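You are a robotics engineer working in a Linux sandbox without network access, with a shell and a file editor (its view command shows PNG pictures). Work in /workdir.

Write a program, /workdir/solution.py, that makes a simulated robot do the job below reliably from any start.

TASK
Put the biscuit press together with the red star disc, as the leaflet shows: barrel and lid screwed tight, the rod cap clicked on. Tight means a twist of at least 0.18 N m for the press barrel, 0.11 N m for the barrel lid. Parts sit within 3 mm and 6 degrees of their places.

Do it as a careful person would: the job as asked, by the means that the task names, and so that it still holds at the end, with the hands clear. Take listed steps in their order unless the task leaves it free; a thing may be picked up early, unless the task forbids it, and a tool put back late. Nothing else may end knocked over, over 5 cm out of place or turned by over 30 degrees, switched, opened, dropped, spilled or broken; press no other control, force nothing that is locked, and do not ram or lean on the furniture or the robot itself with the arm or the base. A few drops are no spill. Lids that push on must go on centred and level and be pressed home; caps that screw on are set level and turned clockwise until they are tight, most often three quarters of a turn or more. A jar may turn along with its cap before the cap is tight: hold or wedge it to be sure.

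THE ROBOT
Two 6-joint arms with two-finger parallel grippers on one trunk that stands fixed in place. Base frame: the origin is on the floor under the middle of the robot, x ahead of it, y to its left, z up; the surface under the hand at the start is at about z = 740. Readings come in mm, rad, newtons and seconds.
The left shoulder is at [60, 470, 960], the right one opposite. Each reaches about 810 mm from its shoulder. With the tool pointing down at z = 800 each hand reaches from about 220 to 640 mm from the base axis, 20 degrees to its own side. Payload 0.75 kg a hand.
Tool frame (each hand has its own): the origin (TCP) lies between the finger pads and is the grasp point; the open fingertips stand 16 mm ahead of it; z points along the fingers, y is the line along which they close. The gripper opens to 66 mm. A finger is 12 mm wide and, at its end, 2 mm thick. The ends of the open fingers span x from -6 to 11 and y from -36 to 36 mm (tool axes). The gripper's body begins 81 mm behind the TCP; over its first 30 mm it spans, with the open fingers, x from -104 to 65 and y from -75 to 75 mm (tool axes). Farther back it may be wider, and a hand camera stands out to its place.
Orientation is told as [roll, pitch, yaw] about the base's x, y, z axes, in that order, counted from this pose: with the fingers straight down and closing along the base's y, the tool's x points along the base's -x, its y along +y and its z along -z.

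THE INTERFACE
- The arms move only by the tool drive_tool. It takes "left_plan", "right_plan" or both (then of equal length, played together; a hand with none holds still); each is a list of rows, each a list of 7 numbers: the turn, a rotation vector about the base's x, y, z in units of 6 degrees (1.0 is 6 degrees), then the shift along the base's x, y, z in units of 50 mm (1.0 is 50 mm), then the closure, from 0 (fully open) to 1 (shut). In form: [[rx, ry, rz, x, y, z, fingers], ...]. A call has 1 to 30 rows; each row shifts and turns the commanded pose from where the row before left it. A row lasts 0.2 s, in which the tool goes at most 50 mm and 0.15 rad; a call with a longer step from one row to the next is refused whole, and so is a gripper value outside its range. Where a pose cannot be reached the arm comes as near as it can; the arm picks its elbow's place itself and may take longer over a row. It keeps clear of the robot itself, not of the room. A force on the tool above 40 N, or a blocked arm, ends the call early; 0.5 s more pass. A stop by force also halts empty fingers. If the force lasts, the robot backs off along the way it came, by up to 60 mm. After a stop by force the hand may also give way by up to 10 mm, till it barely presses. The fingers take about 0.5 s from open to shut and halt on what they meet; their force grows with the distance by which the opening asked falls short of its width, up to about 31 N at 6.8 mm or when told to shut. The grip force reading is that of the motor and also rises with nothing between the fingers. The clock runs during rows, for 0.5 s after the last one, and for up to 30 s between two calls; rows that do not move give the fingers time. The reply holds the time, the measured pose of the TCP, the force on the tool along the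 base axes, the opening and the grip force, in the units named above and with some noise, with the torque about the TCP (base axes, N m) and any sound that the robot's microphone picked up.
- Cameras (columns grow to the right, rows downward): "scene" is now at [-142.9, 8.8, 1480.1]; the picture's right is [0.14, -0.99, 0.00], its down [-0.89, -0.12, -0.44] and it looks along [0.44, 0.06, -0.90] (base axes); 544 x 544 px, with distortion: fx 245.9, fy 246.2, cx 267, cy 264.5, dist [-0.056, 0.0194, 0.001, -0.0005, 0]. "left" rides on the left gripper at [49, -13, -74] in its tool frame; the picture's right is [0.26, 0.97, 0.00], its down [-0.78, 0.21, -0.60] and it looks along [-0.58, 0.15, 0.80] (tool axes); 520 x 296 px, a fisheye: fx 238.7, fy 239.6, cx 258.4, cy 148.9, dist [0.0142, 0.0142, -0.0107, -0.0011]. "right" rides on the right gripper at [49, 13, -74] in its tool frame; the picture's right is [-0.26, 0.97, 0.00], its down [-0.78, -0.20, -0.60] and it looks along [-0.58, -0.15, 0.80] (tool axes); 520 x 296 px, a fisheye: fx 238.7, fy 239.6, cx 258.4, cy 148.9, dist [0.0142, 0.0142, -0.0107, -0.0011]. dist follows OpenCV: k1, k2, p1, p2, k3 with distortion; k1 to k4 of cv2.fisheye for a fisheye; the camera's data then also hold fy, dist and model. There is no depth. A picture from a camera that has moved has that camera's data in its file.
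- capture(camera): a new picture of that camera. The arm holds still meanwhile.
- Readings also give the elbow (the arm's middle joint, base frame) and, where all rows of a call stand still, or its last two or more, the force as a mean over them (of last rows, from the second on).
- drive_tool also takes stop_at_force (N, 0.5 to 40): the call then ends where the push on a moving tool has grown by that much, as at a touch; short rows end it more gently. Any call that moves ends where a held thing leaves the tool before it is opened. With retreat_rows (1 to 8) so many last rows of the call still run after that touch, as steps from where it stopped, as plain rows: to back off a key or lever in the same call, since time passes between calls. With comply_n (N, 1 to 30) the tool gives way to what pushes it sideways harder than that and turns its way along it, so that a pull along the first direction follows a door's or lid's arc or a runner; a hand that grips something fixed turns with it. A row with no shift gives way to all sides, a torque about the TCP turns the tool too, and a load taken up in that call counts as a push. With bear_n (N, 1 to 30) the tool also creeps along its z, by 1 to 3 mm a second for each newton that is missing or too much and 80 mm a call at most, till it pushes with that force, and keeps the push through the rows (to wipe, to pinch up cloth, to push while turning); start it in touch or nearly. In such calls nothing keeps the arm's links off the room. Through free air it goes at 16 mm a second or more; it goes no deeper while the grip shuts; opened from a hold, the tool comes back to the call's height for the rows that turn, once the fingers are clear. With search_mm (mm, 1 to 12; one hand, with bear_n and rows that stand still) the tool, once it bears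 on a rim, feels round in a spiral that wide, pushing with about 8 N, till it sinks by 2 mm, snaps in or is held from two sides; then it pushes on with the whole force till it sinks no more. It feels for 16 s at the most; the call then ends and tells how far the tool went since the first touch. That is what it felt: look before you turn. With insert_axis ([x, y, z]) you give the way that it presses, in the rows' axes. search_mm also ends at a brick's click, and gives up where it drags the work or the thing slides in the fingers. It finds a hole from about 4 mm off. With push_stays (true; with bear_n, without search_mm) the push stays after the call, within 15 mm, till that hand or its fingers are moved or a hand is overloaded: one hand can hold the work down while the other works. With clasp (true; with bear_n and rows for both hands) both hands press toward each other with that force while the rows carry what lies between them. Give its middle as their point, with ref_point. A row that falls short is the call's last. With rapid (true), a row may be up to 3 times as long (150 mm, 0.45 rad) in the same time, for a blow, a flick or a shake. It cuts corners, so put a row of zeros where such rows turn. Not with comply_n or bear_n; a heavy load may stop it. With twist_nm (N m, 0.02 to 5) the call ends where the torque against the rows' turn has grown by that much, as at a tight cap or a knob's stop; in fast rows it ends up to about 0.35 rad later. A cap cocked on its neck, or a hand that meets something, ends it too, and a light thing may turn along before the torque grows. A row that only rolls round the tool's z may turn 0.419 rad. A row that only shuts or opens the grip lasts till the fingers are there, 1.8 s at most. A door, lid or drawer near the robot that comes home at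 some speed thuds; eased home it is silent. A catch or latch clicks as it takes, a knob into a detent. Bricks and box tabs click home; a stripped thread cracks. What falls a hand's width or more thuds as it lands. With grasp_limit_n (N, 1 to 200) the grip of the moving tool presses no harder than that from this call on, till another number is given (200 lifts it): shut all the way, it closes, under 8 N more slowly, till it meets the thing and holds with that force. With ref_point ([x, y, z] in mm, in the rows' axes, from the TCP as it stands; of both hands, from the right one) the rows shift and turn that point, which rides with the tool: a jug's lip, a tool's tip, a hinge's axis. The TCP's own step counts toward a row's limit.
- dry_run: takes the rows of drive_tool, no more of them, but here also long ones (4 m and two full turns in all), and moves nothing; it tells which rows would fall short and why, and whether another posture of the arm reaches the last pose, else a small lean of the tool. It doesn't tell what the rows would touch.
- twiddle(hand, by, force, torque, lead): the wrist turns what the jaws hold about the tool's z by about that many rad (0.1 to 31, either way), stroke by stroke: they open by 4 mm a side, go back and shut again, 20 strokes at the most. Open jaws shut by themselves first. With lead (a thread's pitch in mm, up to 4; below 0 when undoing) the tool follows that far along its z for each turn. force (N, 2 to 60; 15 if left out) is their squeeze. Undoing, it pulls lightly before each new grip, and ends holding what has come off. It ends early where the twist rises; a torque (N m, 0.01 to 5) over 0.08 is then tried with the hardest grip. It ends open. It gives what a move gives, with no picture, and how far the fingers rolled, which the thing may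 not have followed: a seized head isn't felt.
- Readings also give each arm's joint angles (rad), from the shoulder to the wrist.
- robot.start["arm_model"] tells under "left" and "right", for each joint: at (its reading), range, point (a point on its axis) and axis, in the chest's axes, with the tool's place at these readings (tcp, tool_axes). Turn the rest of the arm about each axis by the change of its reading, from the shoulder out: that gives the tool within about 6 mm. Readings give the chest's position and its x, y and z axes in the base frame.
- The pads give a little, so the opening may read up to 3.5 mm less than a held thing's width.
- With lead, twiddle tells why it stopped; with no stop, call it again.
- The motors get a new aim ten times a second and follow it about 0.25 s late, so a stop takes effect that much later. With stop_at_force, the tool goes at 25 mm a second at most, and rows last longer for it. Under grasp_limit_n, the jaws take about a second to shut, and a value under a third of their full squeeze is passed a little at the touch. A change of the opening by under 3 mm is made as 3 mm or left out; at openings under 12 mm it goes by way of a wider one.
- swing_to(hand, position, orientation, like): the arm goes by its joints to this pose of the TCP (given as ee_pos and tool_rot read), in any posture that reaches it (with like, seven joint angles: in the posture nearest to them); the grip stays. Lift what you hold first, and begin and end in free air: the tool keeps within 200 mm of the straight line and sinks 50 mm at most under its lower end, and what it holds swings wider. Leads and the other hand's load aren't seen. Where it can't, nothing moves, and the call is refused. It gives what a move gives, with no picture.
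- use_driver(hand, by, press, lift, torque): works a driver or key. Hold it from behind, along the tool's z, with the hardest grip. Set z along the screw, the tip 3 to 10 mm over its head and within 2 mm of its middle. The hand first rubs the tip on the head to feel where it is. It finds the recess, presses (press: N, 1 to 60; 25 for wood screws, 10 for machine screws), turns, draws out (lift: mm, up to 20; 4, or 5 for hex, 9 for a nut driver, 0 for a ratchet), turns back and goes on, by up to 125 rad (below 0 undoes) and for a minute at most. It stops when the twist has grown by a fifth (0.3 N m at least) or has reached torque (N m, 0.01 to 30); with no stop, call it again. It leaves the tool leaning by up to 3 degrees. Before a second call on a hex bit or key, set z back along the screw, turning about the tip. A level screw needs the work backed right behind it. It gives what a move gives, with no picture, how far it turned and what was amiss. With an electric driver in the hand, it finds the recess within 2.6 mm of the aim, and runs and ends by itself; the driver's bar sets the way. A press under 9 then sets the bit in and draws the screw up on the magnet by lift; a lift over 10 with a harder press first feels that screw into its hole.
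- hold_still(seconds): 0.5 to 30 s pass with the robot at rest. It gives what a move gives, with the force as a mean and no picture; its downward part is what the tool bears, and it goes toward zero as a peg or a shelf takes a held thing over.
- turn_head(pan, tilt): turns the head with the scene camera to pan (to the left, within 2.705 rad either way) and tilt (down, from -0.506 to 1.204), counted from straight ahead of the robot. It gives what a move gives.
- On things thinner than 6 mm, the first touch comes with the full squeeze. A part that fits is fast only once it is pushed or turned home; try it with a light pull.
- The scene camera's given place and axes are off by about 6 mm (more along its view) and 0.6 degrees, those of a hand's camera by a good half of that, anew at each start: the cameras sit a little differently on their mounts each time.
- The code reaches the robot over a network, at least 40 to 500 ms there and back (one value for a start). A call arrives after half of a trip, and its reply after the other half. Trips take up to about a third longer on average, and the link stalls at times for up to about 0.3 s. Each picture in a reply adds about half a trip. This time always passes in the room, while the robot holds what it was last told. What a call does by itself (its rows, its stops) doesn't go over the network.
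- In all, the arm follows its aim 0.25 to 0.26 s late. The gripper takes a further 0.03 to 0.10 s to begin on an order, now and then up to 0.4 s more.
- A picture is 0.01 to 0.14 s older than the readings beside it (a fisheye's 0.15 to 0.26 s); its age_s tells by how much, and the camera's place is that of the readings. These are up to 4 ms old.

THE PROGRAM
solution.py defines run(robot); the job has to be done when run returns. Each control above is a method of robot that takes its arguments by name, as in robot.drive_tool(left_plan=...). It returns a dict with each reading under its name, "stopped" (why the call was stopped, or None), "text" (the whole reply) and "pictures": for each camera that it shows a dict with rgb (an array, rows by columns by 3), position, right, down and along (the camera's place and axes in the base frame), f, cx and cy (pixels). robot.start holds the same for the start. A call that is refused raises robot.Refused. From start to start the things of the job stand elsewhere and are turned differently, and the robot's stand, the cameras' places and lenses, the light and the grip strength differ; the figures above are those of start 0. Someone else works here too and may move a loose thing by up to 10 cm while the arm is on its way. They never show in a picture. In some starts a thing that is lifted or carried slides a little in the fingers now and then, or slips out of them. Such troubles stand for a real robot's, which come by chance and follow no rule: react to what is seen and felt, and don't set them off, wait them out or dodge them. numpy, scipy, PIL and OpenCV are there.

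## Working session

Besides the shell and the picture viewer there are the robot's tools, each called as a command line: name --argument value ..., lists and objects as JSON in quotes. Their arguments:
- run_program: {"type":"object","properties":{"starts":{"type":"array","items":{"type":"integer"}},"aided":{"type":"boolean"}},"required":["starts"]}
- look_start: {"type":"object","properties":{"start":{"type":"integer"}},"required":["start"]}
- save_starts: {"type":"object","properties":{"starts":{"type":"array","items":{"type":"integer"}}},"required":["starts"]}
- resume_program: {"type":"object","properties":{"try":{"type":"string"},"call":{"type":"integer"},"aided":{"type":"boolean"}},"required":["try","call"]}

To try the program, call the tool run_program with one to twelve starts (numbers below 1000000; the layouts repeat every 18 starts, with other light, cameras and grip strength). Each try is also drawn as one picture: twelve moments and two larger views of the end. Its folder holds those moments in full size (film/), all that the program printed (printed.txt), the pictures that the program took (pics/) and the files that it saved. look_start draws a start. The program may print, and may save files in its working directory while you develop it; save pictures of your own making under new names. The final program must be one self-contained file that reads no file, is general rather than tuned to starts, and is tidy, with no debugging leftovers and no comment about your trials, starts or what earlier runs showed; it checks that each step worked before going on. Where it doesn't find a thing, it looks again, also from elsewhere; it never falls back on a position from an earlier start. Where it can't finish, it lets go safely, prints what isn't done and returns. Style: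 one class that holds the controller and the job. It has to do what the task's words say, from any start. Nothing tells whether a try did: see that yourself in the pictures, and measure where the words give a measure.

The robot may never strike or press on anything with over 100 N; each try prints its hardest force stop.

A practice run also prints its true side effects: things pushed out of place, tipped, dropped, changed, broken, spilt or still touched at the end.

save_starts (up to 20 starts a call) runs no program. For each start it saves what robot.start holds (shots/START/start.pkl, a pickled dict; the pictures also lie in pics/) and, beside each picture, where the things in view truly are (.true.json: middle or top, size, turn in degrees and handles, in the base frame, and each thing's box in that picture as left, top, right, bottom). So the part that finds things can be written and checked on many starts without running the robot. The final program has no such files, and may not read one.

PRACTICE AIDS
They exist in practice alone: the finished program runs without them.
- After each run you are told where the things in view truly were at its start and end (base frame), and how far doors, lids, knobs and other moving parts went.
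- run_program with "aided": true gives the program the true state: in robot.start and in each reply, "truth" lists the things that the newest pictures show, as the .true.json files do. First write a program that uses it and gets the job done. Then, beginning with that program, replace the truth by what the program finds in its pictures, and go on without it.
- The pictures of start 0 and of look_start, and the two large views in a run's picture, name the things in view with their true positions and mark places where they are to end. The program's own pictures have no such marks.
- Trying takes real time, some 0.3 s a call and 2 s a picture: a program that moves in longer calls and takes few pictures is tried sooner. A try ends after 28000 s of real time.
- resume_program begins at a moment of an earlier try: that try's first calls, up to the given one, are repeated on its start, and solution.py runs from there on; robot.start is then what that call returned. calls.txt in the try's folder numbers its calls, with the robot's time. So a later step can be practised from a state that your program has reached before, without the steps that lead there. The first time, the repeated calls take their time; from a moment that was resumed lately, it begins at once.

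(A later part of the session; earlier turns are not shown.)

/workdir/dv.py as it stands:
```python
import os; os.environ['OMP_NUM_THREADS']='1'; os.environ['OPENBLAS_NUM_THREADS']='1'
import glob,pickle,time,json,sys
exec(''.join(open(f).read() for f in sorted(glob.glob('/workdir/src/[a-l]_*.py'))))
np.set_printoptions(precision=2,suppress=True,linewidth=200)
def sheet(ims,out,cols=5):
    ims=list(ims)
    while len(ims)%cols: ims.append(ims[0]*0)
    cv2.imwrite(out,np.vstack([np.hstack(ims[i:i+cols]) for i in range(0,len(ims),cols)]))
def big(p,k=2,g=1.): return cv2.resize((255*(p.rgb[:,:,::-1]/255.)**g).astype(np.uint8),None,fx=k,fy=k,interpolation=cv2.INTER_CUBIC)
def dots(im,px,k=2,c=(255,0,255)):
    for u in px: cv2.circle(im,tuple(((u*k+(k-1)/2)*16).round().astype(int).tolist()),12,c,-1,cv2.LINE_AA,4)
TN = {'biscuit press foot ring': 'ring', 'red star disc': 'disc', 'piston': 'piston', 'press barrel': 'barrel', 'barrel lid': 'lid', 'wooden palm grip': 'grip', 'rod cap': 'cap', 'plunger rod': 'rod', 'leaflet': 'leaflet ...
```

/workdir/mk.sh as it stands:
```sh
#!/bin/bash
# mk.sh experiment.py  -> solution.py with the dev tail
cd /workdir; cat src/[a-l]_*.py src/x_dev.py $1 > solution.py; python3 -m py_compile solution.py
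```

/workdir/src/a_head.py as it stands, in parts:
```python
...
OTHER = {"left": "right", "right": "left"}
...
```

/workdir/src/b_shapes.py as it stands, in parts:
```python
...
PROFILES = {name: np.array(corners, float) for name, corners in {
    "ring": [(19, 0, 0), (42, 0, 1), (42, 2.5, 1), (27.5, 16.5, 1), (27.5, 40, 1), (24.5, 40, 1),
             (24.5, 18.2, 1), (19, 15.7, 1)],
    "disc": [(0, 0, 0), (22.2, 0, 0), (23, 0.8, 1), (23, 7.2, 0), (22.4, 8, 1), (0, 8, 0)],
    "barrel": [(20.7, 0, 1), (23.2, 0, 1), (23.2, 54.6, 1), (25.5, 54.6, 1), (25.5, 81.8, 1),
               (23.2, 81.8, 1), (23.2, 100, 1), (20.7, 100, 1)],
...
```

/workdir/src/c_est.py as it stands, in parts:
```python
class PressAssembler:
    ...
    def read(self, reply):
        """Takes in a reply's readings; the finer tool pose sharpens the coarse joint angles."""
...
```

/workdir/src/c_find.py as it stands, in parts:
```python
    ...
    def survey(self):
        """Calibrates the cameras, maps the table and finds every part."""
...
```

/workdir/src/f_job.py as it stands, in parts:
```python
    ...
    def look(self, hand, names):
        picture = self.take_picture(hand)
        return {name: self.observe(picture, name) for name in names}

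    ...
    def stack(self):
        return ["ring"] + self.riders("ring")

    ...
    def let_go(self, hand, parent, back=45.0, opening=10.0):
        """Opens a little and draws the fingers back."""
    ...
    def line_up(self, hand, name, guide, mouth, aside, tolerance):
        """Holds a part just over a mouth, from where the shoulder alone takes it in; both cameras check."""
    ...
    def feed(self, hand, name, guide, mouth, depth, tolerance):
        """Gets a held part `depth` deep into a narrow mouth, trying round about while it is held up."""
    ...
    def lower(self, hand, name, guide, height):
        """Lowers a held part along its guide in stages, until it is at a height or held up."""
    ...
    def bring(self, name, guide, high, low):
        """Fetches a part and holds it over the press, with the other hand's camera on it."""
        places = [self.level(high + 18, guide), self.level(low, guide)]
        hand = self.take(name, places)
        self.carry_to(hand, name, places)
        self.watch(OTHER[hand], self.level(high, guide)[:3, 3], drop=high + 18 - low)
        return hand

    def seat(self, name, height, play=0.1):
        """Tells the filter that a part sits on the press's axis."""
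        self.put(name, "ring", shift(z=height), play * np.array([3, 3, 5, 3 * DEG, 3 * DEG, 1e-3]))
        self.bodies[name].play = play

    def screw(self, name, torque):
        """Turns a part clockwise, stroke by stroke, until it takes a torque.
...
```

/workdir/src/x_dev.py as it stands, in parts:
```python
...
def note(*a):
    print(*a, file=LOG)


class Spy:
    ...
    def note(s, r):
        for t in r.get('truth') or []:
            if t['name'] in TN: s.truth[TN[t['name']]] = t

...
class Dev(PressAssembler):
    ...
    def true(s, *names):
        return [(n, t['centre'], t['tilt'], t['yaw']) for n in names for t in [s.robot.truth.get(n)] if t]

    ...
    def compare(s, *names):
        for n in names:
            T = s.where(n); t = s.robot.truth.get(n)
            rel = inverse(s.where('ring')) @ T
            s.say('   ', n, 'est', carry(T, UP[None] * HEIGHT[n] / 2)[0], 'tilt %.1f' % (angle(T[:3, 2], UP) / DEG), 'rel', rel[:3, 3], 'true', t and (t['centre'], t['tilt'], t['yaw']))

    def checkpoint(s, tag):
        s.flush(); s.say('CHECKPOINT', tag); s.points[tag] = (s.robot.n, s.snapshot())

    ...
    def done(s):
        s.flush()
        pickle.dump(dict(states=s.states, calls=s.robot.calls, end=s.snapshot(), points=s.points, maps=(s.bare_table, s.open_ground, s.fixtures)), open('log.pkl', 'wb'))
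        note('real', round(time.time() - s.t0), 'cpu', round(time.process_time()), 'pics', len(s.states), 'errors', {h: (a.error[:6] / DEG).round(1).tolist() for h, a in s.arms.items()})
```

View /workdir/start0/pics/000_scene.png

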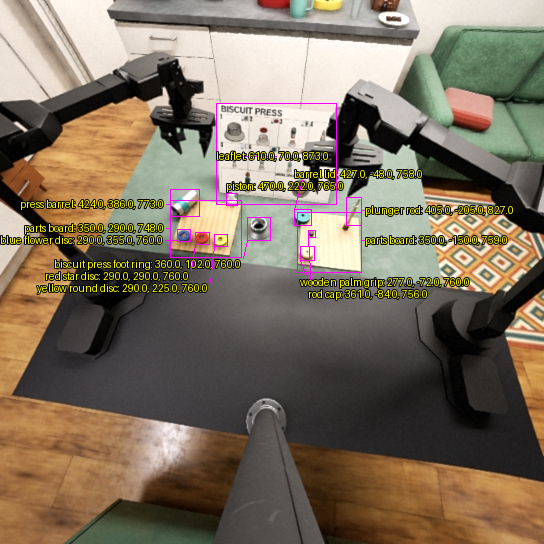

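```bash
cd /workdir && cat > src/g_steps.py <<'EOF'

    # ---- The job

    def fit_disc(self):
        hand = self.bring("disc", "ring", 40, 37)
        self.feed(hand, "disc", "ring", 40, 1.8, 0.8)
        self.let_go(hand, "ring")
        self.seat("disc", 20, 0.4)
        self.look(hand, self.stack())

    def fit_barrel(self):
        hand = self.bring("barrel", "ring", 40, 35)
        self.feed(hand, "barrel", "ring", 40, 3, 0.8)
        self.lower(hand, "barrel", "ring", 33)
        self.let_go(hand, "ring")
        self.seat("barrel", 35, 0.4)
        self.look(OTHER[hand], self.stack())

    def tighten_barrel(self):
        hand = self.screw("barrel", 0.28)
        self.seat("barrel", 28)
        self.look(hand, self.stack())

    def fit_piston(self):
        hand = self.bring("piston", "barrel", 128, 102)
        self.feed(hand, "piston", "barrel", 128, 4, 0.5)
        self.lower(hand, "piston", "barrel", 102)
        self.let_go(hand, "ring", opening=6)
        self.seat("piston", 28)
        self.look(hand, self.stack())

    def fit_rod(self):
        hand = self.bring("rod", "barrel", 128, 38)
        self.line_up(hand, "rod", "barrel", 128, np.zeros(2), 1.5)
        self.lower(hand, "rod", "barrel", 74)
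        self.feed(hand, "rod", "barrel", 66, 6, 1.0)
        self.lower(hand, "rod", "barrel", 34)
        self.let_go(hand, "ring", back=70)
        self.seat("rod", 38, 0.4)
        self.look(OTHER[hand], self.stack())

    def fit_lid(self):
        hand = self.bring("lid", "rod", 197, 123)
        self.feed(hand, "lid", "rod", 181, 5, 0.8)
        self.lower(hand, "lid", "rod", 153)
        self.feed(hand, "lid", "rod", 147.5, 5, 0.5)
        self.lower(hand, "lid", "barrel", 133)
        self.feed(hand, "lid", "barrel", 128, 3, 0.8)
        self.lower(hand, "lid", "barrel", 120)
        self.let_go(hand, "ring", back=70)
        self.seat("lid", 123, 0.4)
        self.look(OTHER[hand], self.stack())

    def tighten_lid(self):
        hand = self.screw("lid", 0.2)
        self.look(hand, self.stack())

    def fit_grip(self):
        hand = self.bring("grip", "rod", 197, 163.5)
        self.feed(hand, "grip", "rod", 197, 4, 0.4)
        self.lower(hand, "grip", "rod", 162)
        self.let_go(hand, "ring")
        self.seat("grip", 163.5, 0.4)
        self.look(OTHER[hand], self.stack())

    def fit_cap(self):
        hand = self.bring("cap", "rod", 197, 187.5)
        self.feed(hand, "cap", "rod", 197, 3, 0.4)
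        self.lower(hand, "cap", "rod", 186)
        self.let_go(hand, "ring")
        self.seat("cap", 189, 1)
        self.look(OTHER[hand], self.stack())
EOF
cat > e5.py <<'EOF'


def run(robot):
    a = Dev(robot)
    try:
        a.survey(); a.compare(*[n for n in a.bodies if n in PROFILES and n != 'socket']); a.checkpoint('survey')
        for step in 'place_ring fit_disc fit_barrel tighten_barrel fit_piston fit_rod fit_lid tighten_lid fit_grip fit_cap'.split():
            getattr(a, step)()
            a.compare(*a.stack()); a.checkpoint(step)
    except Exception:
        note(traceback.format_exc())
    a.done()
EOF
./mk.sh e5.py && cat lab.py | head -40 && python3 - <<'EOF'
import json,glob
print(open('/workdir/shots/0/pics/000_scene.true.json').read()[:2500] if glob.glob('/workdir/shots/0/pics/*true*') else glob.glob('/workdir/shots/*'))
EOF
```

```text
exec(open('dv.py').read())
def revive(state):
    a=PressAssembler.__new__(PressAssembler); import copy; a.__dict__.update(copy.deepcopy(state)); return a
def pic_of(st):
    p=develop(st['shot']); p.hand=st['hand']; p.camera=p.hand+' camera'; return p
def crop(a,p,n,T,label='',size=256,zoom=1.6,blk=None):
    c=project(p,carry(T,UP[None]*HEIGHT[n]/2))[0]; h=max(RADIUS[n]*zoom,HEIGHT[n]*.4*zoom)*p.f/np.linalg.norm(carry(T,UP[None]*HEIGHT[n]/2)); k=size/2/h
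    M=np.array([[1/k,0,c[0]-h],[0,1/k,c[1]-h]])
    im=cv2.warpAffine(p.rgb[:,:,::-1].copy(),M,(size,size),flags=cv2.INTER_CUBIC|cv2.WARP_INVERSE_MAP)
    if a is not None:
        for u in (a.model_edges(p,n,T,blk or a.blockers(n,p.camera,p.hand))[0]-(c-h))*k: cv2.circle(im,tuple((u*16).round().astype(int).tolist()),10,(255,0,255),-1,cv2.LINE_AA,4)
    im=im[::-1,::-1].copy(); cv2.putText(im,label,(1,10),0,.38,(0,255,255),1); return im
if __name__=='__main__':
  out=[]
  for d in sorted(glob.glob('runs/00[89]_start*')):
    L=pickle.load(open(d+'/log.pkl','rb')); truth=L['states'][-1]['truth']
    for i,st in enumerate(L['states']):
        if i in (0,1,4,7): continue
        p=pic_of(st); a=revive(st['state'])
        for n in ['disc','lid','ring','piston','barrel','rod','grip','cap']:
            t=truth.get(n)
            if not t: continue
            c=np.array(t['centre']); tilt=t['tilt']*DEG
            px=project(p,carry(inverse(a.where(p.camera)),c[None]))
            if not in_picture(p,px)[0]: continue
            best=None
            for az in (np.arange(0,360,30 if n=='barrel' else 60) if tilt>3*DEG else [0]):
                ax=np.array([np.sin(tilt)*np.cos(az*DEG),np.sin(tilt)*np.sin(az*DEG),np.cos(tilt)])
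                T=pose(align(UP,ax),c)@shift(z=-HEIGHT[n]/2)
                a.put(n,None,T,[1.5]*3+[(10 if tilt>3*DEG else .5)*DEG]*2+[1e-3])
                e,s=a.relative(n,p.camera)
                f=a.match(p,n,e,s@a.covariance@s.T+np.eye(6)*1e-6)
                if f and (best is None or f.merit>best[0].merit): best=(f,T)
            if best and best[0].score>.4 and best[0].count>40:
                a.put(n,None,best[1],[1.5]*3+[(10 if tilt>3*DEG else .5)*DEG]*2+[1e-3])
                a.observe(p,n)
                out.append((d,i,n,a.last_fit.pose,a.last_fit.score,a.last_fit.count))
            else:
                del a.bodies[n]
                out.append((d,i,n,None,best and best[0].score,best and best[0].count))
{"time_s": 0.0, "things": [{"name": "biscuit press foot ring", "centre": [360.0, 102.0, 760.0], "size": [84.0, 84.0, 40.0], "yaw": -166.0, "tilt": 0, "foot_top_z": [740.0, 780.0], "box": [247, 217, 270, 240]}, {"name": "red star disc", "centre": [290.0, 290.0, 760.0], "size": [46.0, 46.0, 8.0], "yaw": -90.0, "tilt": 0, "foot_top_z": [756.0, 764.0], "box": [195, 232, 209, 244]}, {"name": "piston", "centre": [470.0, 222.0, 765.0], "size": [40.0, 40.0, 38.0], "yaw": -105.0, "tilt": 22, "foot_top_z": [738.0, 791.0], "box": [226, 193, 237, 205]}, {"name": "plunger rod", "centre": [405.0, -205.0, 827.0], "size": [10.0, 10.0, 159.0], "yaw": -90.0, "tilt": 0, "foot_top_z": [748.0, 907.0], "box": [346, 197, 361, 225]}, {"name": "wooden palm grip", "centre": [277.0, -72.0, 760.0], "size": [46.0, 46.0, 24.0], "yaw": -72.0, "tilt": 0, "foot_top_z": [748.0, 772.0], "box": [300, 246, 314, 260]}, {"name": "press barrel", "centre": [424.0, 386.0, 773.0], "size": [51.0, 51.0, 100.0], "yaw": -26.0, "tilt": 87, "foot_top_z": [745.0, 801.0], "box": [170, 189, 199, 216]},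 {"name": "barrel lid", "centre": [427.0, -48.0, 758.0], "size": [55.0, 55.0, 20.0], "yaw": -13.0, "tilt": 0, "foot_top_z": [748.0, 768.0], "box": [294, 209, 311, 225]}, {"name": "rod cap", "centre": [361.0, -84.0, 756.0], "size": [20.0, 20.0, 16.0], "yaw": -23.0, "tilt": 0, "foot_top_z": [748.0, 764.0], "box": [308, 230, 315, 237]}, {"name": "parts board", "centre": [350.0, 290.0, 748.0], "size": [210.0, 220.0, 16.0], "yaw": -90.0, "tilt": 0, "foot_top_z": [740.0, 756.0], "box": [170, 200, 241, 257]}, {"name": "yellow round disc", "centre": [290.0, 225.0, 760.0], "size": [46.0, 46.0, 8.0], "yaw": -90.0, "tilt": 0, "foot_top_z": [756.0, 764.0], "box": [214, 234, 227, 246]}, {"name": "blue flower disc", "centre": [290.0, 355.0, 760.0], "size": [46.0, 46.0, 8.0], "yaw": -90.0, "tilt": 0, "foot_top_z": [756.0, 764.0], "box": [177, 229, 190, 241]}, {"name": "parts board", "centre": [350.0, -150.0, 759.0], "size": [210.0, 220.0, 38.0], "yaw": -90.0, "tilt": 0, "foot_top_z": [740.0, 778.0], "box": [297, 212, 361, 272]}, {"name": "leaflet", "centre": [610.0, 70.0, 873.0], "size": [420.0, 193.0, 265.0], "yaw": -90.0, "tilt": 0, "foot_top_z": [740.0, 1005.0], "box": [216, 103, 336, 204]}]}
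```

run_program --starts '[39,41,48]' --aided true

```text
start 39: the program ran to its end; ended at 845 s after 486 calls; force stops 0; side effects: press piston is still touched; picture: runs/016_start39/film.png
truly, at the start (base frame, mm): biscuit press foot ring middle [360.0, -16.0, 760.0], turned -42.0 degrees; red star disc middle [289.0, 249.0, 760.0], turned -87.0 degrees; piston middle [397.0, 174.0, 767.0], turned 94.0 degrees; plunger rod middle [413.0, -266.0, 827.0], turned -87.0 degrees; wooden palm grip middle [467.0, -305.0, 760.0], turned -109.0 degrees; press barrel middle [483.0, 379.0, 765.0], turned -79.0 degrees; barrel lid middle [459.0, -153.0, 758.0], turned 4.0 degrees; rod cap middle [381.0, -150.0, 756.0], turned 159.0 degrees; yellow round disc middle [293.0, 184.0, 760.0], turned -87.0 degrees; parts board middle [355.0, -214.0, 759.0], turned -87.0 degrees; parts board middle [349.0, 253.0, 748.0], turned -87.0 degrees; leaflet middle [610.0, 20.0, 873.0], turned -90.0 degrees; blue flower disc middle [286.0, 314.0, 760.0], turned -87.0 degrees
truly, at the end (base frame, mm): biscuit press foot ring middle [304.0, -23.0, 760.0], turned -82.0 degrees; piston middle [304.0, -23.0, 884.0], turned 55.0 degrees; plunger rod middle [413.0, -266.0, 827.0], turned -87.0 degrees; wooden palm grip middle [467.0, -305.0, 760.0], turned -109.0 degrees; press barrel middle [304.0, -23.0, 818.0], turned -27.0 degrees; barrel lid middle [459.0, -153.0, 758.0], turned 4.0 degrees; rod cap middle [381.0, -150.0, 756.0], turned 159.0 degrees; parts board middle [355.0, -214.0, 759.0], turned -87.0 degrees; yellow round disc middle [293.0, 184.0, 760.0], turned -87.0 degrees; leaflet middle [610.0, 20.0, 873.0], turned -90.0 degrees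; parts board middle [349.0, 253.0, 748.0], turned -87.0 degrees; blue flower disc middle [286.0, 314.0, 760.0], turned -87.0 degrees

start 41: the program ran to its end; ended at 910 s after 521 calls; force stops 0; side effects: press piston is still touched; picture: runs/016_start41/film.png
truly, at the start (base frame, mm): biscuit press foot ring middle [434.0, 28.0, 760.0], turned -135.0 degrees; red star disc middle [390.0, 240.0, 760.0], turned -90.0 degrees; piston middle [495.0, 195.0, 767.0], turned -90.0 degrees; plunger rod middle [505.0, -255.0, 827.0], turned -90.0 degrees; wooden palm grip middle [442.0, -240.0, 760.0], turned 10.0 degrees; press barrel middle [523.0, 311.0, 773.0], turned 73.0 degrees; barrel lid middle [534.0, -126.0, 758.0], turned 95.0 degrees; rod cap middle [370.0, -242.0, 756.0], turned -122.0 degrees; yellow round disc middle [390.0, 175.0, 760.0], turned -90.0 degrees; parts board middle [450.0, 240.0, 748.0], turned -90.0 degrees; blue flower disc middle [390.0, 305.0, 760.0], turned -90.0 degrees; parts board middle [450.0, -200.0, 759.0], turned -90.0 degrees; leaflet middle [699.0, -27.0, 873.0], turned -90.0 degrees
truly, at the end (base frame, mm): biscuit press foot ring middle [309.0, -19.0, 760.0], turned 115.0 degrees; piston middle [310.0, -20.0, 884.0], turned -98.0 degrees; plunger rod middle [505.0, -255.0, 827.0], turned -90.0 degrees; press barrel middle [309.0, -19.0, 818.0], turned -158.0 degrees; barrel lid middle [534.0, -126.0, 758.0], turned 95.0 degrees; rod cap middle [370.0, -242.0, 756.0], turned -122.0 degrees; parts board middle [450.0, -200.0, 759.0], turned -90.0 degrees; yellow round disc middle [390.0, 175.0, 760.0], turned -90.0 degrees; parts board middle [450.0, 240.0, 748.0], turned -90.0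 degrees; blue flower disc middle [390.0, 305.0, 760.0], turned -90.0 degrees; leaflet middle [699.0, -27.0, 873.0], turned -90.0 degrees

start 48: the program ran to its end; ended at 184 s after 82 calls; force stops 0; side effects: none; picture: runs/016_start48/film.png
truly, at the start (base frame, mm): biscuit press foot ring middle [319.0, 87.0, 760.0], turned 72.0 degrees; red star disc middle [299.0, 293.0, 760.0], turned -87.0 degrees; piston middle [462.0, 384.0, 767.0], turned 87.0 degrees; plunger rod middle [400.0, -210.0, 827.0], turned -89.0 degrees; wooden palm grip middle [359.0, -243.0, 760.0], turned 179.0 degrees; press barrel middle [386.0, 281.0, 773.0], turned 4.0 degrees; barrel lid middle [434.0, -80.0, 758.0], turned -62.0 degrees; rod cap middle [321.0, -154.0, 756.0], turned -174.0 degrees; yellow round disc middle [303.0, 228.0, 760.0], turned -87.0 degrees; parts board middle [359.0, 296.0, 748.0], turned -87.0 degrees; parts board middle [344.0, -156.0, 759.0], turned -89.0 degrees; blue flower disc middle [295.0, 358.0, 760.0], turned -87.0 degrees; leaflet middle [592.0, 44.0, 873.0], turned -90.0 degrees
truly, at the end (base frame, mm): biscuit press foot ring middle [306.0, 14.0, 760.0], turned 13.0 degrees; red star disc middle [306.0, 13.0, 764.0], turned -107.0 degrees; piston middle [462.0, 384.0, 767.0], turned 87.0 degrees; plunger rod middle [400.0, -210.0, 827.0], turned -89.0 degrees; press barrel middle [385.0, 356.0, 773.0], turned 94.0 degrees; barrel lid middle [434.0, -80.0, 758.0], turned -62.0 degrees; rod cap middle [321.0, -154.0, 756.0], turned -174.0 degrees; parts board middle [344.0, -156.0, 759.0], turned -89.0 degrees; yellow round disc middle [303.0, 228.0, 760.0], turned -87.0 degrees; parts board middle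 [359.0, 296.0, 748.0], turned -87.0 degrees; blue flower disc middle [295.0, 358.0, 760.0], turned -87.0 degrees; leaflet middle [592.0, 44.0, 873.0], turned -90.0 degrees
```

```bash
cd /workdir; sed -n '/CHECKPOINT survey/,$p' runs/016_start39/log.txt | cut -c1-230 | head -150
```

```text
#11 t34 CHECKPOINT survey
#11 t34 site [310.   0. 740.]
#11 t34 plan ring right cost 0.2 lean 0 w 66.0 [ 1.   0.9  1.  -0.   1.3  1. ]
#15 t47 r ring 0.53/753 d7.2,0.6 s3
#16 t47 r ring 0.49/819 d0.3,0.3 s0
#19 t52 r ring 0.45/913 d0.5,0.3 s1
#22 t57 grip ring at [-0.2  0.2 -1.6] axis [ -0.    0.2 -57.3]
#23 t59    width 54.5 30.5
#25 t61 r ring 0.48/914 d0.3,0.9 s1
#32 t75 r ring 0.50/702 d1.1,0.4 s0
#32 t75     ring est [309.6   0.5 760. ] tilt 0.0 rel [0. 0. 0.] true ([305.0, -3.0, 760.0], 0, 3.0)
#32 t75 CHECKPOINT place_ring
#32 t75 plan disc left cost 0.4 lean 0 w 66.0 [-0.8  0.2  2.2 -0.   0.8 -0.1]
#36 t89 l disc 0.80/116 d4.0,11.5 s9
#37 t89 l disc 0.59/162 d1.5,3.1 s6
#39 t91 l disc 0.48/232 d1.0,2.1 s4
#43 t98 grip disc at [ 0.  -0.5  1.5] axis [  0.1   0.9 -57.3]
#44 t100    width 43.0 31.3
#46 t102 l disc 0.57/138 d1.8,3.9 s6
#54 t128 r ring 0.39/434 d6.8,0.8 s3 | disc 0.28/84 d4.2,1.0 s1
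#55 t128 l ring 0.59/331 d3.5,0.4 s4 | disc 0.66/127 d1.4,3.6 s4
#55 t128 miss [-1.7  6.8 10.8] 0.41
#66 t145 r ring 0.41/429 d2.0,0.4 s7 | disc! 0.23/89 d1.6,1.1 s0
#67 t145 l ring 0.46/378 d1.9,0.2 s2 | disc 0.67/127 d0.6,2.6 s4
#67 t145 miss [ 0.6 -0.5  3. ] 0.11
#69 t150 sank disc 40 [ 0.5  1.8 34.5] [-2.3, 4.1, 1.6] [('disc', [305.0, -2.0, 778.0], 3, -106.0), ('ring', [305.0, -3.0, 760.0], 0, 3.0)]
#73 t155 l ring 0.65/462 d2.1,0.1 s2 | disc 0.42/108 d4.8,1.5 s3
#73 t155     ring est [312.7   0.6 760. ] tilt 0.1 rel [0. 0. 0.] true ([305.0, -3.0, 760.0], 0, 3.0)
#73 t155     disc est [312.6   1.2 762.2] tilt 0.3 rel [ 0.3  0.5 18.2] true ([305.0, -2.0, 764.0], 0, -106.0)
#73 t155 CHECKPOINT fit_disc
#73 t155 plan barrel left cost 0.6 lean 60 w 66.0 [ 0.2  0.4  1.9 -0.7  1.   1.8]
#81 t181 l barrel! 0.05/488 d2.1,2.7 s0
#84 t188 detected barrel 0.44 [555.  414.6 766.8] tilt 87
#84 t188 plan barrel left cost 0.4 lean -60 w 66.0 [ 0.3  0.7  1.3 -0.5  1.3 -1.3]
#85 t196 l barrel 0.54/252 d0.0,0.0 s0
#87 t201 l barrel 0.55/487 d8.9,1.0 s2
#88 t201 l barrel 0.53/399 d1.2,0.5 s1
#91 t206 l barrel 0.53/442 d0.5,0.3 s0
#93 t209 grip barrel at [ 0.4 -0.5 -0.2] axis [-49.4  -0.4 -29. ]
#94 t211    width 48.7 30.7
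#96 t213 l barrel 0.65/413 d1.0,0.4 s1
#111 t258 r ring 0.46/580 d1.7,1.0 s1 | disc 0.28/42 d1.7,1.6 s2 | barrel 0.47/311 d1.4,0.9 s1
#112 t258 l barrel 0.66/413 d0.4,0.2 s5
#112 t258 miss [ 2.6  0.4 15.6] 0.52
#115 t263 r ring 0.49/519 d0.4,1.1 s8 | barrel 0.54/331 d0.8,0.1 s1
#116 t263 l barrel 0.68/415 d0.3,0.2 s2
#116 t263 miss [ 0.1  0.3 -0.6] 0.08
#117 t266 sank barrel 40 [ 0.8  1.  36.8] [-1.4, 0.8, 0.2] [('barrel', [305.0, -2.0, 826.0], 0, -121.0), ('ring', [305.0, -3.0, 760.0], 0, 3.0)]
#118 t267 lowered barrel 33 [ 0.2 -1.  36. ] [0.9, 0.4, 4.2] [('barrel', [306.0, -3.0, 825.0], 0, -121.0), ('ring', [306.0, -3.0, 760.0], 0, 3.0)]
#122 t273 r ring 0.48/524 d1.4,1.1 s124 | barrel 0.47/325 d1.3,0.6 s1
#122 t273     ring est [312.5  -0.6 760. ] tilt 0.1 rel [0. 0. 0.] true ([306.0, -3.0, 760.0], 0, 3.0)
#122 t273     disc est [312.1   0.2 763.2] tilt 0.5 rel [ 0.2  0.8 19.2] true ([306.0, -2.0, 764.0], 0, -106.0)
#122 t273     barrel est [312.7  -0.4 825.8] tilt 0.4 rel [ 0.5  0.2 35.8] true ([306.0, -3.0, 825.0], 0, -121.0)
#122 t273 CHECKPOINT fit_barrel
#122 t273 plan barrel right cost 0.3 lean 0 w 66.0 [ 1.1  0.7  1.  -0.   1.5 -1.6]
#132 t301 r barrel 0.53/383 d1.3,0.8 s1
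#133 t301 r barrel 0.51/490 d1.9,0.8 s1
#135 t304 r barrel 0.47/573 d0.4,0.5 s1
#140 t313 r ring 0.60/297 d1.6,0.8 s1 | disc? 0.03/32 d1.4,0.2 s0 | barrel 0.38/534 d3.2,1.1 s7
#146 t324 turned -1.51 0.05 6.43 [310.4, -13.1, 878.0] [2.4, 3.3, 11.4] [('barrel', [306.0, -5.0, 825.0], 0, 176.0), ('ring', [306.0, -5.0, 760.0], 0, 0.0)]
#147 t327 turned -0.4 0.02 1.35 [310.9, -14.3, 877.8] [3.2, 1.2, 10.4] [('barrel', [305.0, -7.0, 825.0], 0, 112.0), ('ring', [306.0, -7.0, 760.0], 0, -2.0)]
#148 t329 turned 0.69 0.06 2.9 [311.7, -15.4, 877.1] [1.7, -0.8, 9.2] [('barrel', [305.0, -7.0, 824.0], 0, 49.0), ('ring', [306.0, -7.0, 760.0], 0, -3.0)]
#149 t332 turned 1.79 0.07 10.04 [311.1, -16.2, 876.3] [-0.1, -2.8, 8.1] [('barrel', [305.0, -8.0, 823.0], 0, -14.0), ('ring', [305.0, -8.0, 760.0], 0, -4.0)]
#151 t336 turned 2.6 0.03 3.71 [310.5, -16.4, 875.7] [-0.5, -1.0, 12.9] [('barrel', [305.0, -8.0, 823.0], 0, -61.0), ('ring', [305.0, -8.0, 760.0], 0, -4.0)]
#156 t349 r ring 0.61/290 d4.2,0.6 s3 | disc? 0.03/35 d0.6,0.2 s0 | barrel 0.38/543 d0.9,0.5 s4
#161 t359 turned -1.51 0.05 13.75 [309.8, -16.3, 874.2] [-1.7, -1.5, 11.2] [('barrel', [304.0, -8.0, 823.0], 0, -123.0), ('ring', [304.0, -8.0, 760.0], 0, -4.0)]
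#162 t361 turned -0.4 0.02 10.02 [309.9, -16.6, 873.1] [2.9, 5.1, 11.7] [('barrel', [304.0, -9.0, 822.0], 0, 173.0), ('ring', [304.0, -9.0, 760.0], 0, -4.0)]
#163 t364 turned 0.69 0.05 10.62 [309.8, -17.0, 872.1] [-0.1, -1.8, 8.8] [('barrel', [304.0, -9.0, 821.0], 0, 110.0), ('ring', [304.0, -9.0, 760.0], 0, -5.0)]
#165 t368 turned 1.8 0.03 5.83 [309.8, -17.7, 871.3] [0.4, -1.8, 8.2] [('barrel', [304.0, -9.0, 821.0], 0, 47.0), ('ring', [304.0, -9.0, 760.0], 0, -5.0)]
#167 t372 turned 2.6 0.04 10.26 [309.5, -17.6, 870.7] [-0.2, -0.9, 12.0] [('barrel', [304.0, -9.0, 821.0], 0, 1.0), ('ring', [304.0, -9.0, 760.0], 0, -5.0)]
#172 t385 r ring 0.61/287 d4.0,0.7 s2 | barrel 0.40/536 d3.3,0.6 s1
#177 t394 turned -1.51 0.02 11.81 [309.3, -18.4, 874.2] [-0.1, -2.9, 10.0] [('barrel', [304.0, -10.0, 820.0], 0, -61.0), ('ring', [304.0, -10.0, 760.0], 0, -6.0)]
#178 t397 turned -0.41 0.03 13.34 [309.4, -18.5, 873.1] [2.9, 3.5, 11.8] [('barrel', [304.0, -11.0, 820.0], 0, -124.0), ('ring', [304.0, -11.0, 760.0], 0, -6.0)]
#179 t399 turned 0.69 0.03 11.91 [308.5, -19.1, 871.9] [-1.0, -3.5, 7.0] [('barrel', [303.0, -12.0, 819.0], 0, 174.0), ('ring', [303.0, -12.0, 760.0], 0, -8.0)]
#181 t404 turned 1.8 0.05 7.09 [309.1, -19.8, 871.1] [-1.9, -2.9, 10.6] [('barrel', [303.0, -12.0, 819.0], 0, 111.0), ('ring', [303.0, -12.0, 760.0], 0, -9.0)]
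#182 t406 turned 2.6 0.03 5.21 [308.7, -20.0, 869.9] [1.6, 3.3, 16.2] [('barrel', [303.0, -12.0, 818.0], 0, 65.0), ('ring', [303.0, -12.0, 760.0], 0, -9.0)]
#187 t419 r ring 0.63/305 d1.7,0.6 s0 | disc? 0.01/25 d0.4,0.2 s0 | barrel 0.38/519 d3.9,0.7 s4
#193 t430 turned -1.52 0.16 15.82 [304.9, -17.3, 869.8] [-2.4, 0.5, 8.2] [('barrel', [299.0, -9.0, 818.0], 0, 9.0), ('ring', [299.0, -9.0, 760.0], 0, -47.0)]
#195 t433 turned -1.33 0.21 24.51 [304.6, -16.9, 867.9] [-1.0, 3.5, 16.3] [('barrel', [298.0, -8.0, 818.0], 0, 4.0), ('ring', [298.0, -8.0, 760.0], 0, -52.0)]
#196 t434 turned -1.12 0.29 19.58 [304.4, -16.7, 867.8] [-1.5, 1.6, 14.6] [('barrel', [298.0, -8.0, 818.0], 0, -6.0), ('ring', [298.0, -8.0, 760.0], 0, -62.0)]
#198 t437 turned -0.92 0.33 23.02 [304.1, -16.3, 867.6] [-1.1, 2.0, 18.8] [('barrel', [298.0, -8.0, 818.0], 0, -16.0), ('ring', [298.0, -8.0, 760.0], 0, -71.0)]
#199 t439 turned -0.73 0.32 28.52 [304.4, -16.4, 867.5] [-1.7, 3.2, 18.9] [('barrel', [298.0, -9.0, 818.0], 0, -26.0), ('ring', [298.0, -9.0, 760.0], 0, -81.0)]
#203 t444 r ring 0.60/249 d5.0,0.8 s6 | barrel 0.44/465 d0.5,1.2 s2
#203 t444     ring est [309.7  -6.6 760. ] tilt 0.1 rel [0. 0. 0.] true ([299.0, -8.0, 760.0], 0, -81.0)
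#203 t444     disc est [309.3  -5.9 763.2] tilt 0.5 rel [ 0.2  0.8 19.2] true ([300.0, -8.0, 764.0], 0, 170.0)
#203 t444     barrel est [309.4  -6.7 818. ] tilt 0.2 rel [-0.1  0.  28. ] true ([299.0, -8.0, 818.0], 0, -26.0)
#203 t444 CHECKPOINT tighten_barrel
#203 t444 plan piston left cost 0.3 lean -12 w 42 [-0.7  0.4  1.9 -0.   0.7 -0.3]
#208 t465 l piston 0.73/316 d1.1,0.7 s0
#209 t465 l piston 0.76/371 d0.4,0.1 s1
#212 t469 l piston 0.74/441 d0.0,0.1 s0
#212 t469 grip piston at [ 0.2 -0.5  1.2] axis [-12.1  -0.2 -56. ]
#213 t470    width 20.5 31.0
#215 t473 l piston 0.61/350 d0.4,0.2 s0
#226 t501 r barrel 0.42/454 d4.3,0.9 s6 | piston 0.62/182 d5.1,2.2 s5
#227 t501 l ring 0.33/20 d2.4,0.5 s2 | barrel 0.57/240 d3.3,0.7 s6 | piston 0.62/351 d0.2,0.2 s6
#227 t501 miss [ 1.9 -4.9 19. ] 0.31
#234 t512 r ring 0.43/18 d0.3,0.0 s0 | barrel 0.46/388 d0.2,0.4 s3 | piston 0.54/201 d1.8,1.0 s2
#235 t512 l ring 0.59/57 d3.1,0.0 s5 | barrel 0.46/331 d2.5,0.3 s2 | piston 0.59/349 d0.2,0.4 s3
#235 t512 miss [-0.4  0.8 -0.3] 0.25
#237 t517 sank piston 128 [ -0.5   0.6 126.2] [0.0, -0.2, 4.8] [('piston', [299.0, -8.0, 884.0], 1, 63.0), ('ring', [299.0, -8.0, 760.0], 0, -81.0)]
#238 t519 sank piston 128 [ -0.5  -0.  124.1] [-2.0, 5.0, 6.3] [('piston', [299.0, -9.0, 882.0], 1, 63.0), ('ring', [299.0, -8.0, 760.0], 0, -81.0)]
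#240 t521 r barrel 0.42/340 d1.6,0.6 s51 | piston 0.56/148 d0.7,2.0 s12
#241 t521 l ring 0.63/63 d3.1,0.2 s4 | barrel 0.50/340 d2.1,0.8 s8 | piston 0.56/313 d1.0,1.0 s10
#241 t521 miss [ 0.4  0.5 -6. ] 0.1
#249 t533 r barrel! 0.26/394 d1.1,0.6 s0 | piston 0.49/198 d0.2,1.0 s1
#250 t533 l ring 0.61/59 d5.7,0.2 s160 | barrel 0.37/295 d1.1,1.2 s19 | piston 0.54/347 d0.7,1.1 s16
#250 t533 miss [2.2 3.1 0.5] 0.46
#254 t539 r barrel 0.31/380 d2.0,1.3 s61 | piston 0.43/201 d0.3,1.4 s2
#255 t539 l ring 0.38/59 d2.5,0.1 s6 | barrel 0.37/292 d0.7,0.7 s40 | piston 0.60/311 d0.5,0.6 s3
#255 t539 miss [ 0.9  2.  -1.7] 1.18
#264 t553 r barrel 0.30/400 d1.1,0.8 s8 | piston 0.41/203 d1.0,2.4 s9
#265 t553 l ring 0.50/54 d5.8,0.5 s89 | barrel 0.38/304 d4.5,0.9 s142 | piston 0.56/346 d0.6,0.8 s10
#265 t553 miss [ 1.1  2.1 -0.3] 1.04
#268 t558 r barrel 0.29/458 d2.8,1.4 s51 | piston 0.39/204 d0.5,1.4 s5
#269 t558 l ring 0.61/66 d5.3,1.0 s102 | barrel 0.36/291 d1.7,1.5 s43 | piston 0.56/346 d0.6,0.8 s8
#269 t558 miss [2.8 3.4 1.4] 1.02
#272 t564 sank piston 128 [ -0.3  -0.9 126.1] [-2.3, 2.5, -3.1] [('piston', [301.0, -20.0, 885.0], 2, 63.0), ('ring', [302.0, -26.0, 762.0], 3, -81.0)]
#273 t566 sank piston 128 [ -0.3  -1.  126.1] [-1.5, 0.3, -0.2] [('piston', [301.0, -20.0, 884.0], 1, 63.0), ('ring', [302.0, -26.0, 762.0], 3, -81.0)]
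#275 t567 r barrel 0.29/396 d4.3,1.0 s68 | piston 0.48/165 d4.0,1.0 s19
#276 t567 l ring 0.56/65 d4.2,0.4 s77 | barrel 0.36/287 d2.6,1.2 s67 | piston 0.55/346 d0.5,0.6 s5
#276 t567 miss [ 2.4  1.8 -1.2] 1.48
#281 t574 r barrel! 0.27/409 d3.8,0.8 s0 | piston 0.47/199 d3.3,1.6 s10
#282 t574 l ring 0.60/68 d2.9,0.2 s22 | barrel 0.37/292 d1.3,1.2 s27 | piston 0.59/347 d0.7,0.6 s3
#282 t574 miss [2.4 1.8 0.5] 0.79
#289 t585 r barrel 0.31/484 d5.7,0.4 s21 | piston 0.44/151 d1.8,1.5 s4
#290 t585 l ring 0.57/60 d3.6,0.5 s72 | barrel 0.37/302 d0.6,1.4 s7 | piston 0.57/347 d0.7,0.4 s3
#290 t585 miss [2.8 2.4 2.5] 0.37
#299 t598 r barrel 0.31/407 d4.1,0.2 s24 | piston 0.50/158 d1.5,1.2 s1
#300 t598 l ring 0.39/58 d2.8,0.2 s10 | barrel 0.33/292 d1.3,1.5 s43 | piston 0.58/347 d0.8,0.5 s1
#300 t598 miss [ 1.1  1.  -0.9] 0.73
#303 t605 sank piston 128 [ -0.5   0.1 126.2] [-2.0, 3.8, -0.9] [('piston', [301.0, -30.0, 884.0], 2, 63.0), ('ring', [299.0, -35.0, 762.0], 3, -81.0)]
#304 t606 sank piston 128 [ -0.6  -0.5 126. ] [-3.5, 4.0, 0.2] [('piston', [302.0, -30.0, 884.0], 2, 62.0), ('ring', [299.0, -35.0, 762.0], 3, -82.0)]
#306 t608 r barrel 0.41/405 d5.0,0.8 s27 | piston 0.59/171 d1.0,1.4 s3
#307 t608 l ring 0.42/56 d3.8,0.6 s33 | barrel 0.46/340 d3.8,1.2 s22 | piston 0.54/347 d0.9,0.5 s2
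#307 t608 miss [ 0.3  0.4 -4.3] 0.59
#311 t614 r barrel! 0.28/427 d4.4,0.2 s0 | piston 0.47/158 d1.4,1.5 s2
#312 t614 l ring 0.37/52 d3.6,0.4 s5 | barrel! 0.28/317 d1.3,0.6 s0 | piston 0.58/347 d0.9,0.3 s1
#312 t614 miss [ 0.5  0.  -0. ] 0.57
#313 t617 sank piston 128 [ -0.5  -0.7 126.6] [-0.2, 0.8, -2.1] [('piston', [302.0, -31.0, 885.0], 2, 62.0), ('ring', [300.0, -35.0, 763.0], 2, -82.0)]
#314 t619 sank piston 128 [ -0.7  -0.8 125.4] [-2.7, 3.1, -0.2] [('piston', [302.0, -31.0, 884.0], 2, 62.0), ('ring', [301.0, -35.0, 762.0], 2, -82.0)]
#316 t620 r barrel 0.40/405 d4.0,0.3 s27 | piston 0.54/165 d1.0,1.3 s4
#317 t620 l ring 0.55/60 d2.9,0.2 s8 | barrel 0.44/344 d2.8,0.7 s28 | piston 0.58/347 d0.9,0.3 s1
#317 t620 miss [-0.5 -0.2 -4.6] 0.47
#321 t626 r barrel 0.31/490 d3.8,0.3 s4 | piston 0.49/157 d1.8,1.6 s3
#322 t626 l ring 0.54/49 d2.4,0.2 s24 | barrel 0.35/294 d3.8,0.9 s584 | piston 0.60/348 d0.8,0.3 s1
#322 t626 miss [-2.   2.3  2.4] 0.53
#327 t634 r barrel 0.30/413 d4.1,0.7 s30 | piston 0.50/156 d3.7,1.9 s9
#328 t634 l ring 0.44/59 d4.1,0.2 s31 | barrel! 0.48/335 d6.1,1.0 s73 | piston 0.59/349 d0.9,0.3 s2
#328 t634 miss [-1.3  0.1 -0.9] 0.74
```

```bash
cd /workdir && tail -22 runs/016_start48/log.txt | cut -c1-250
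```

```text
#72 t168 l barrel 0.56/488 d2.0,2.7 s4
#73 t168 l barrel 0.52/582 d0.2,0.7 s1
#75 t171 l barrel 0.42/725 d0.7,0.6 s1
#77 t175 grip barrel at [-0.1 -0.6  0.1] axis [ 49.9   0.2 -28.2]
#78 t177    width 48.8 22.1
  #79 drive_tool STOPPED stopped in row 8 (left hand): the held thing left the tool; the commanded pose is now the measured one | time: 178.6 left_ee_pos: [369.1, 279.0, 815.3] left_tool_rot: [0.246, -0.459, 0.003] left_ft_force: [0.6, -0.4, -1.8] le
Traceback (most recent call last):
  File "solution.py", line 1699, in run
    getattr(a, step)()
    ~~~~~~~~~~~~~~~~^^
  File "solution.py", line 1521, in fit_barrel
    hand = self.bring("barrel", "ring", 40, 35)
  File "solution.py", line 1461, in bring
    hand = self.take(name, places)
  File "solution.py", line 1349, in take
    self.check_hold(hand, name)
    ~~~~~~~~~~~~~~~^^^^^^^^^^^^
  File "solution.py", line 1356, in check_hold
    raise Setback(f"the fingers don't hold the {name}")
<run_path>.Setback: the fingers don't hold the barrel

real 287 cpu 43 pics 24 errors {'left': [0.0, 0.2, -0.1, 1.1, 0.6, 2.3], 'right': [-1.3, -0.6, -0.2, 5.2, -0.7, 0.3]}
```

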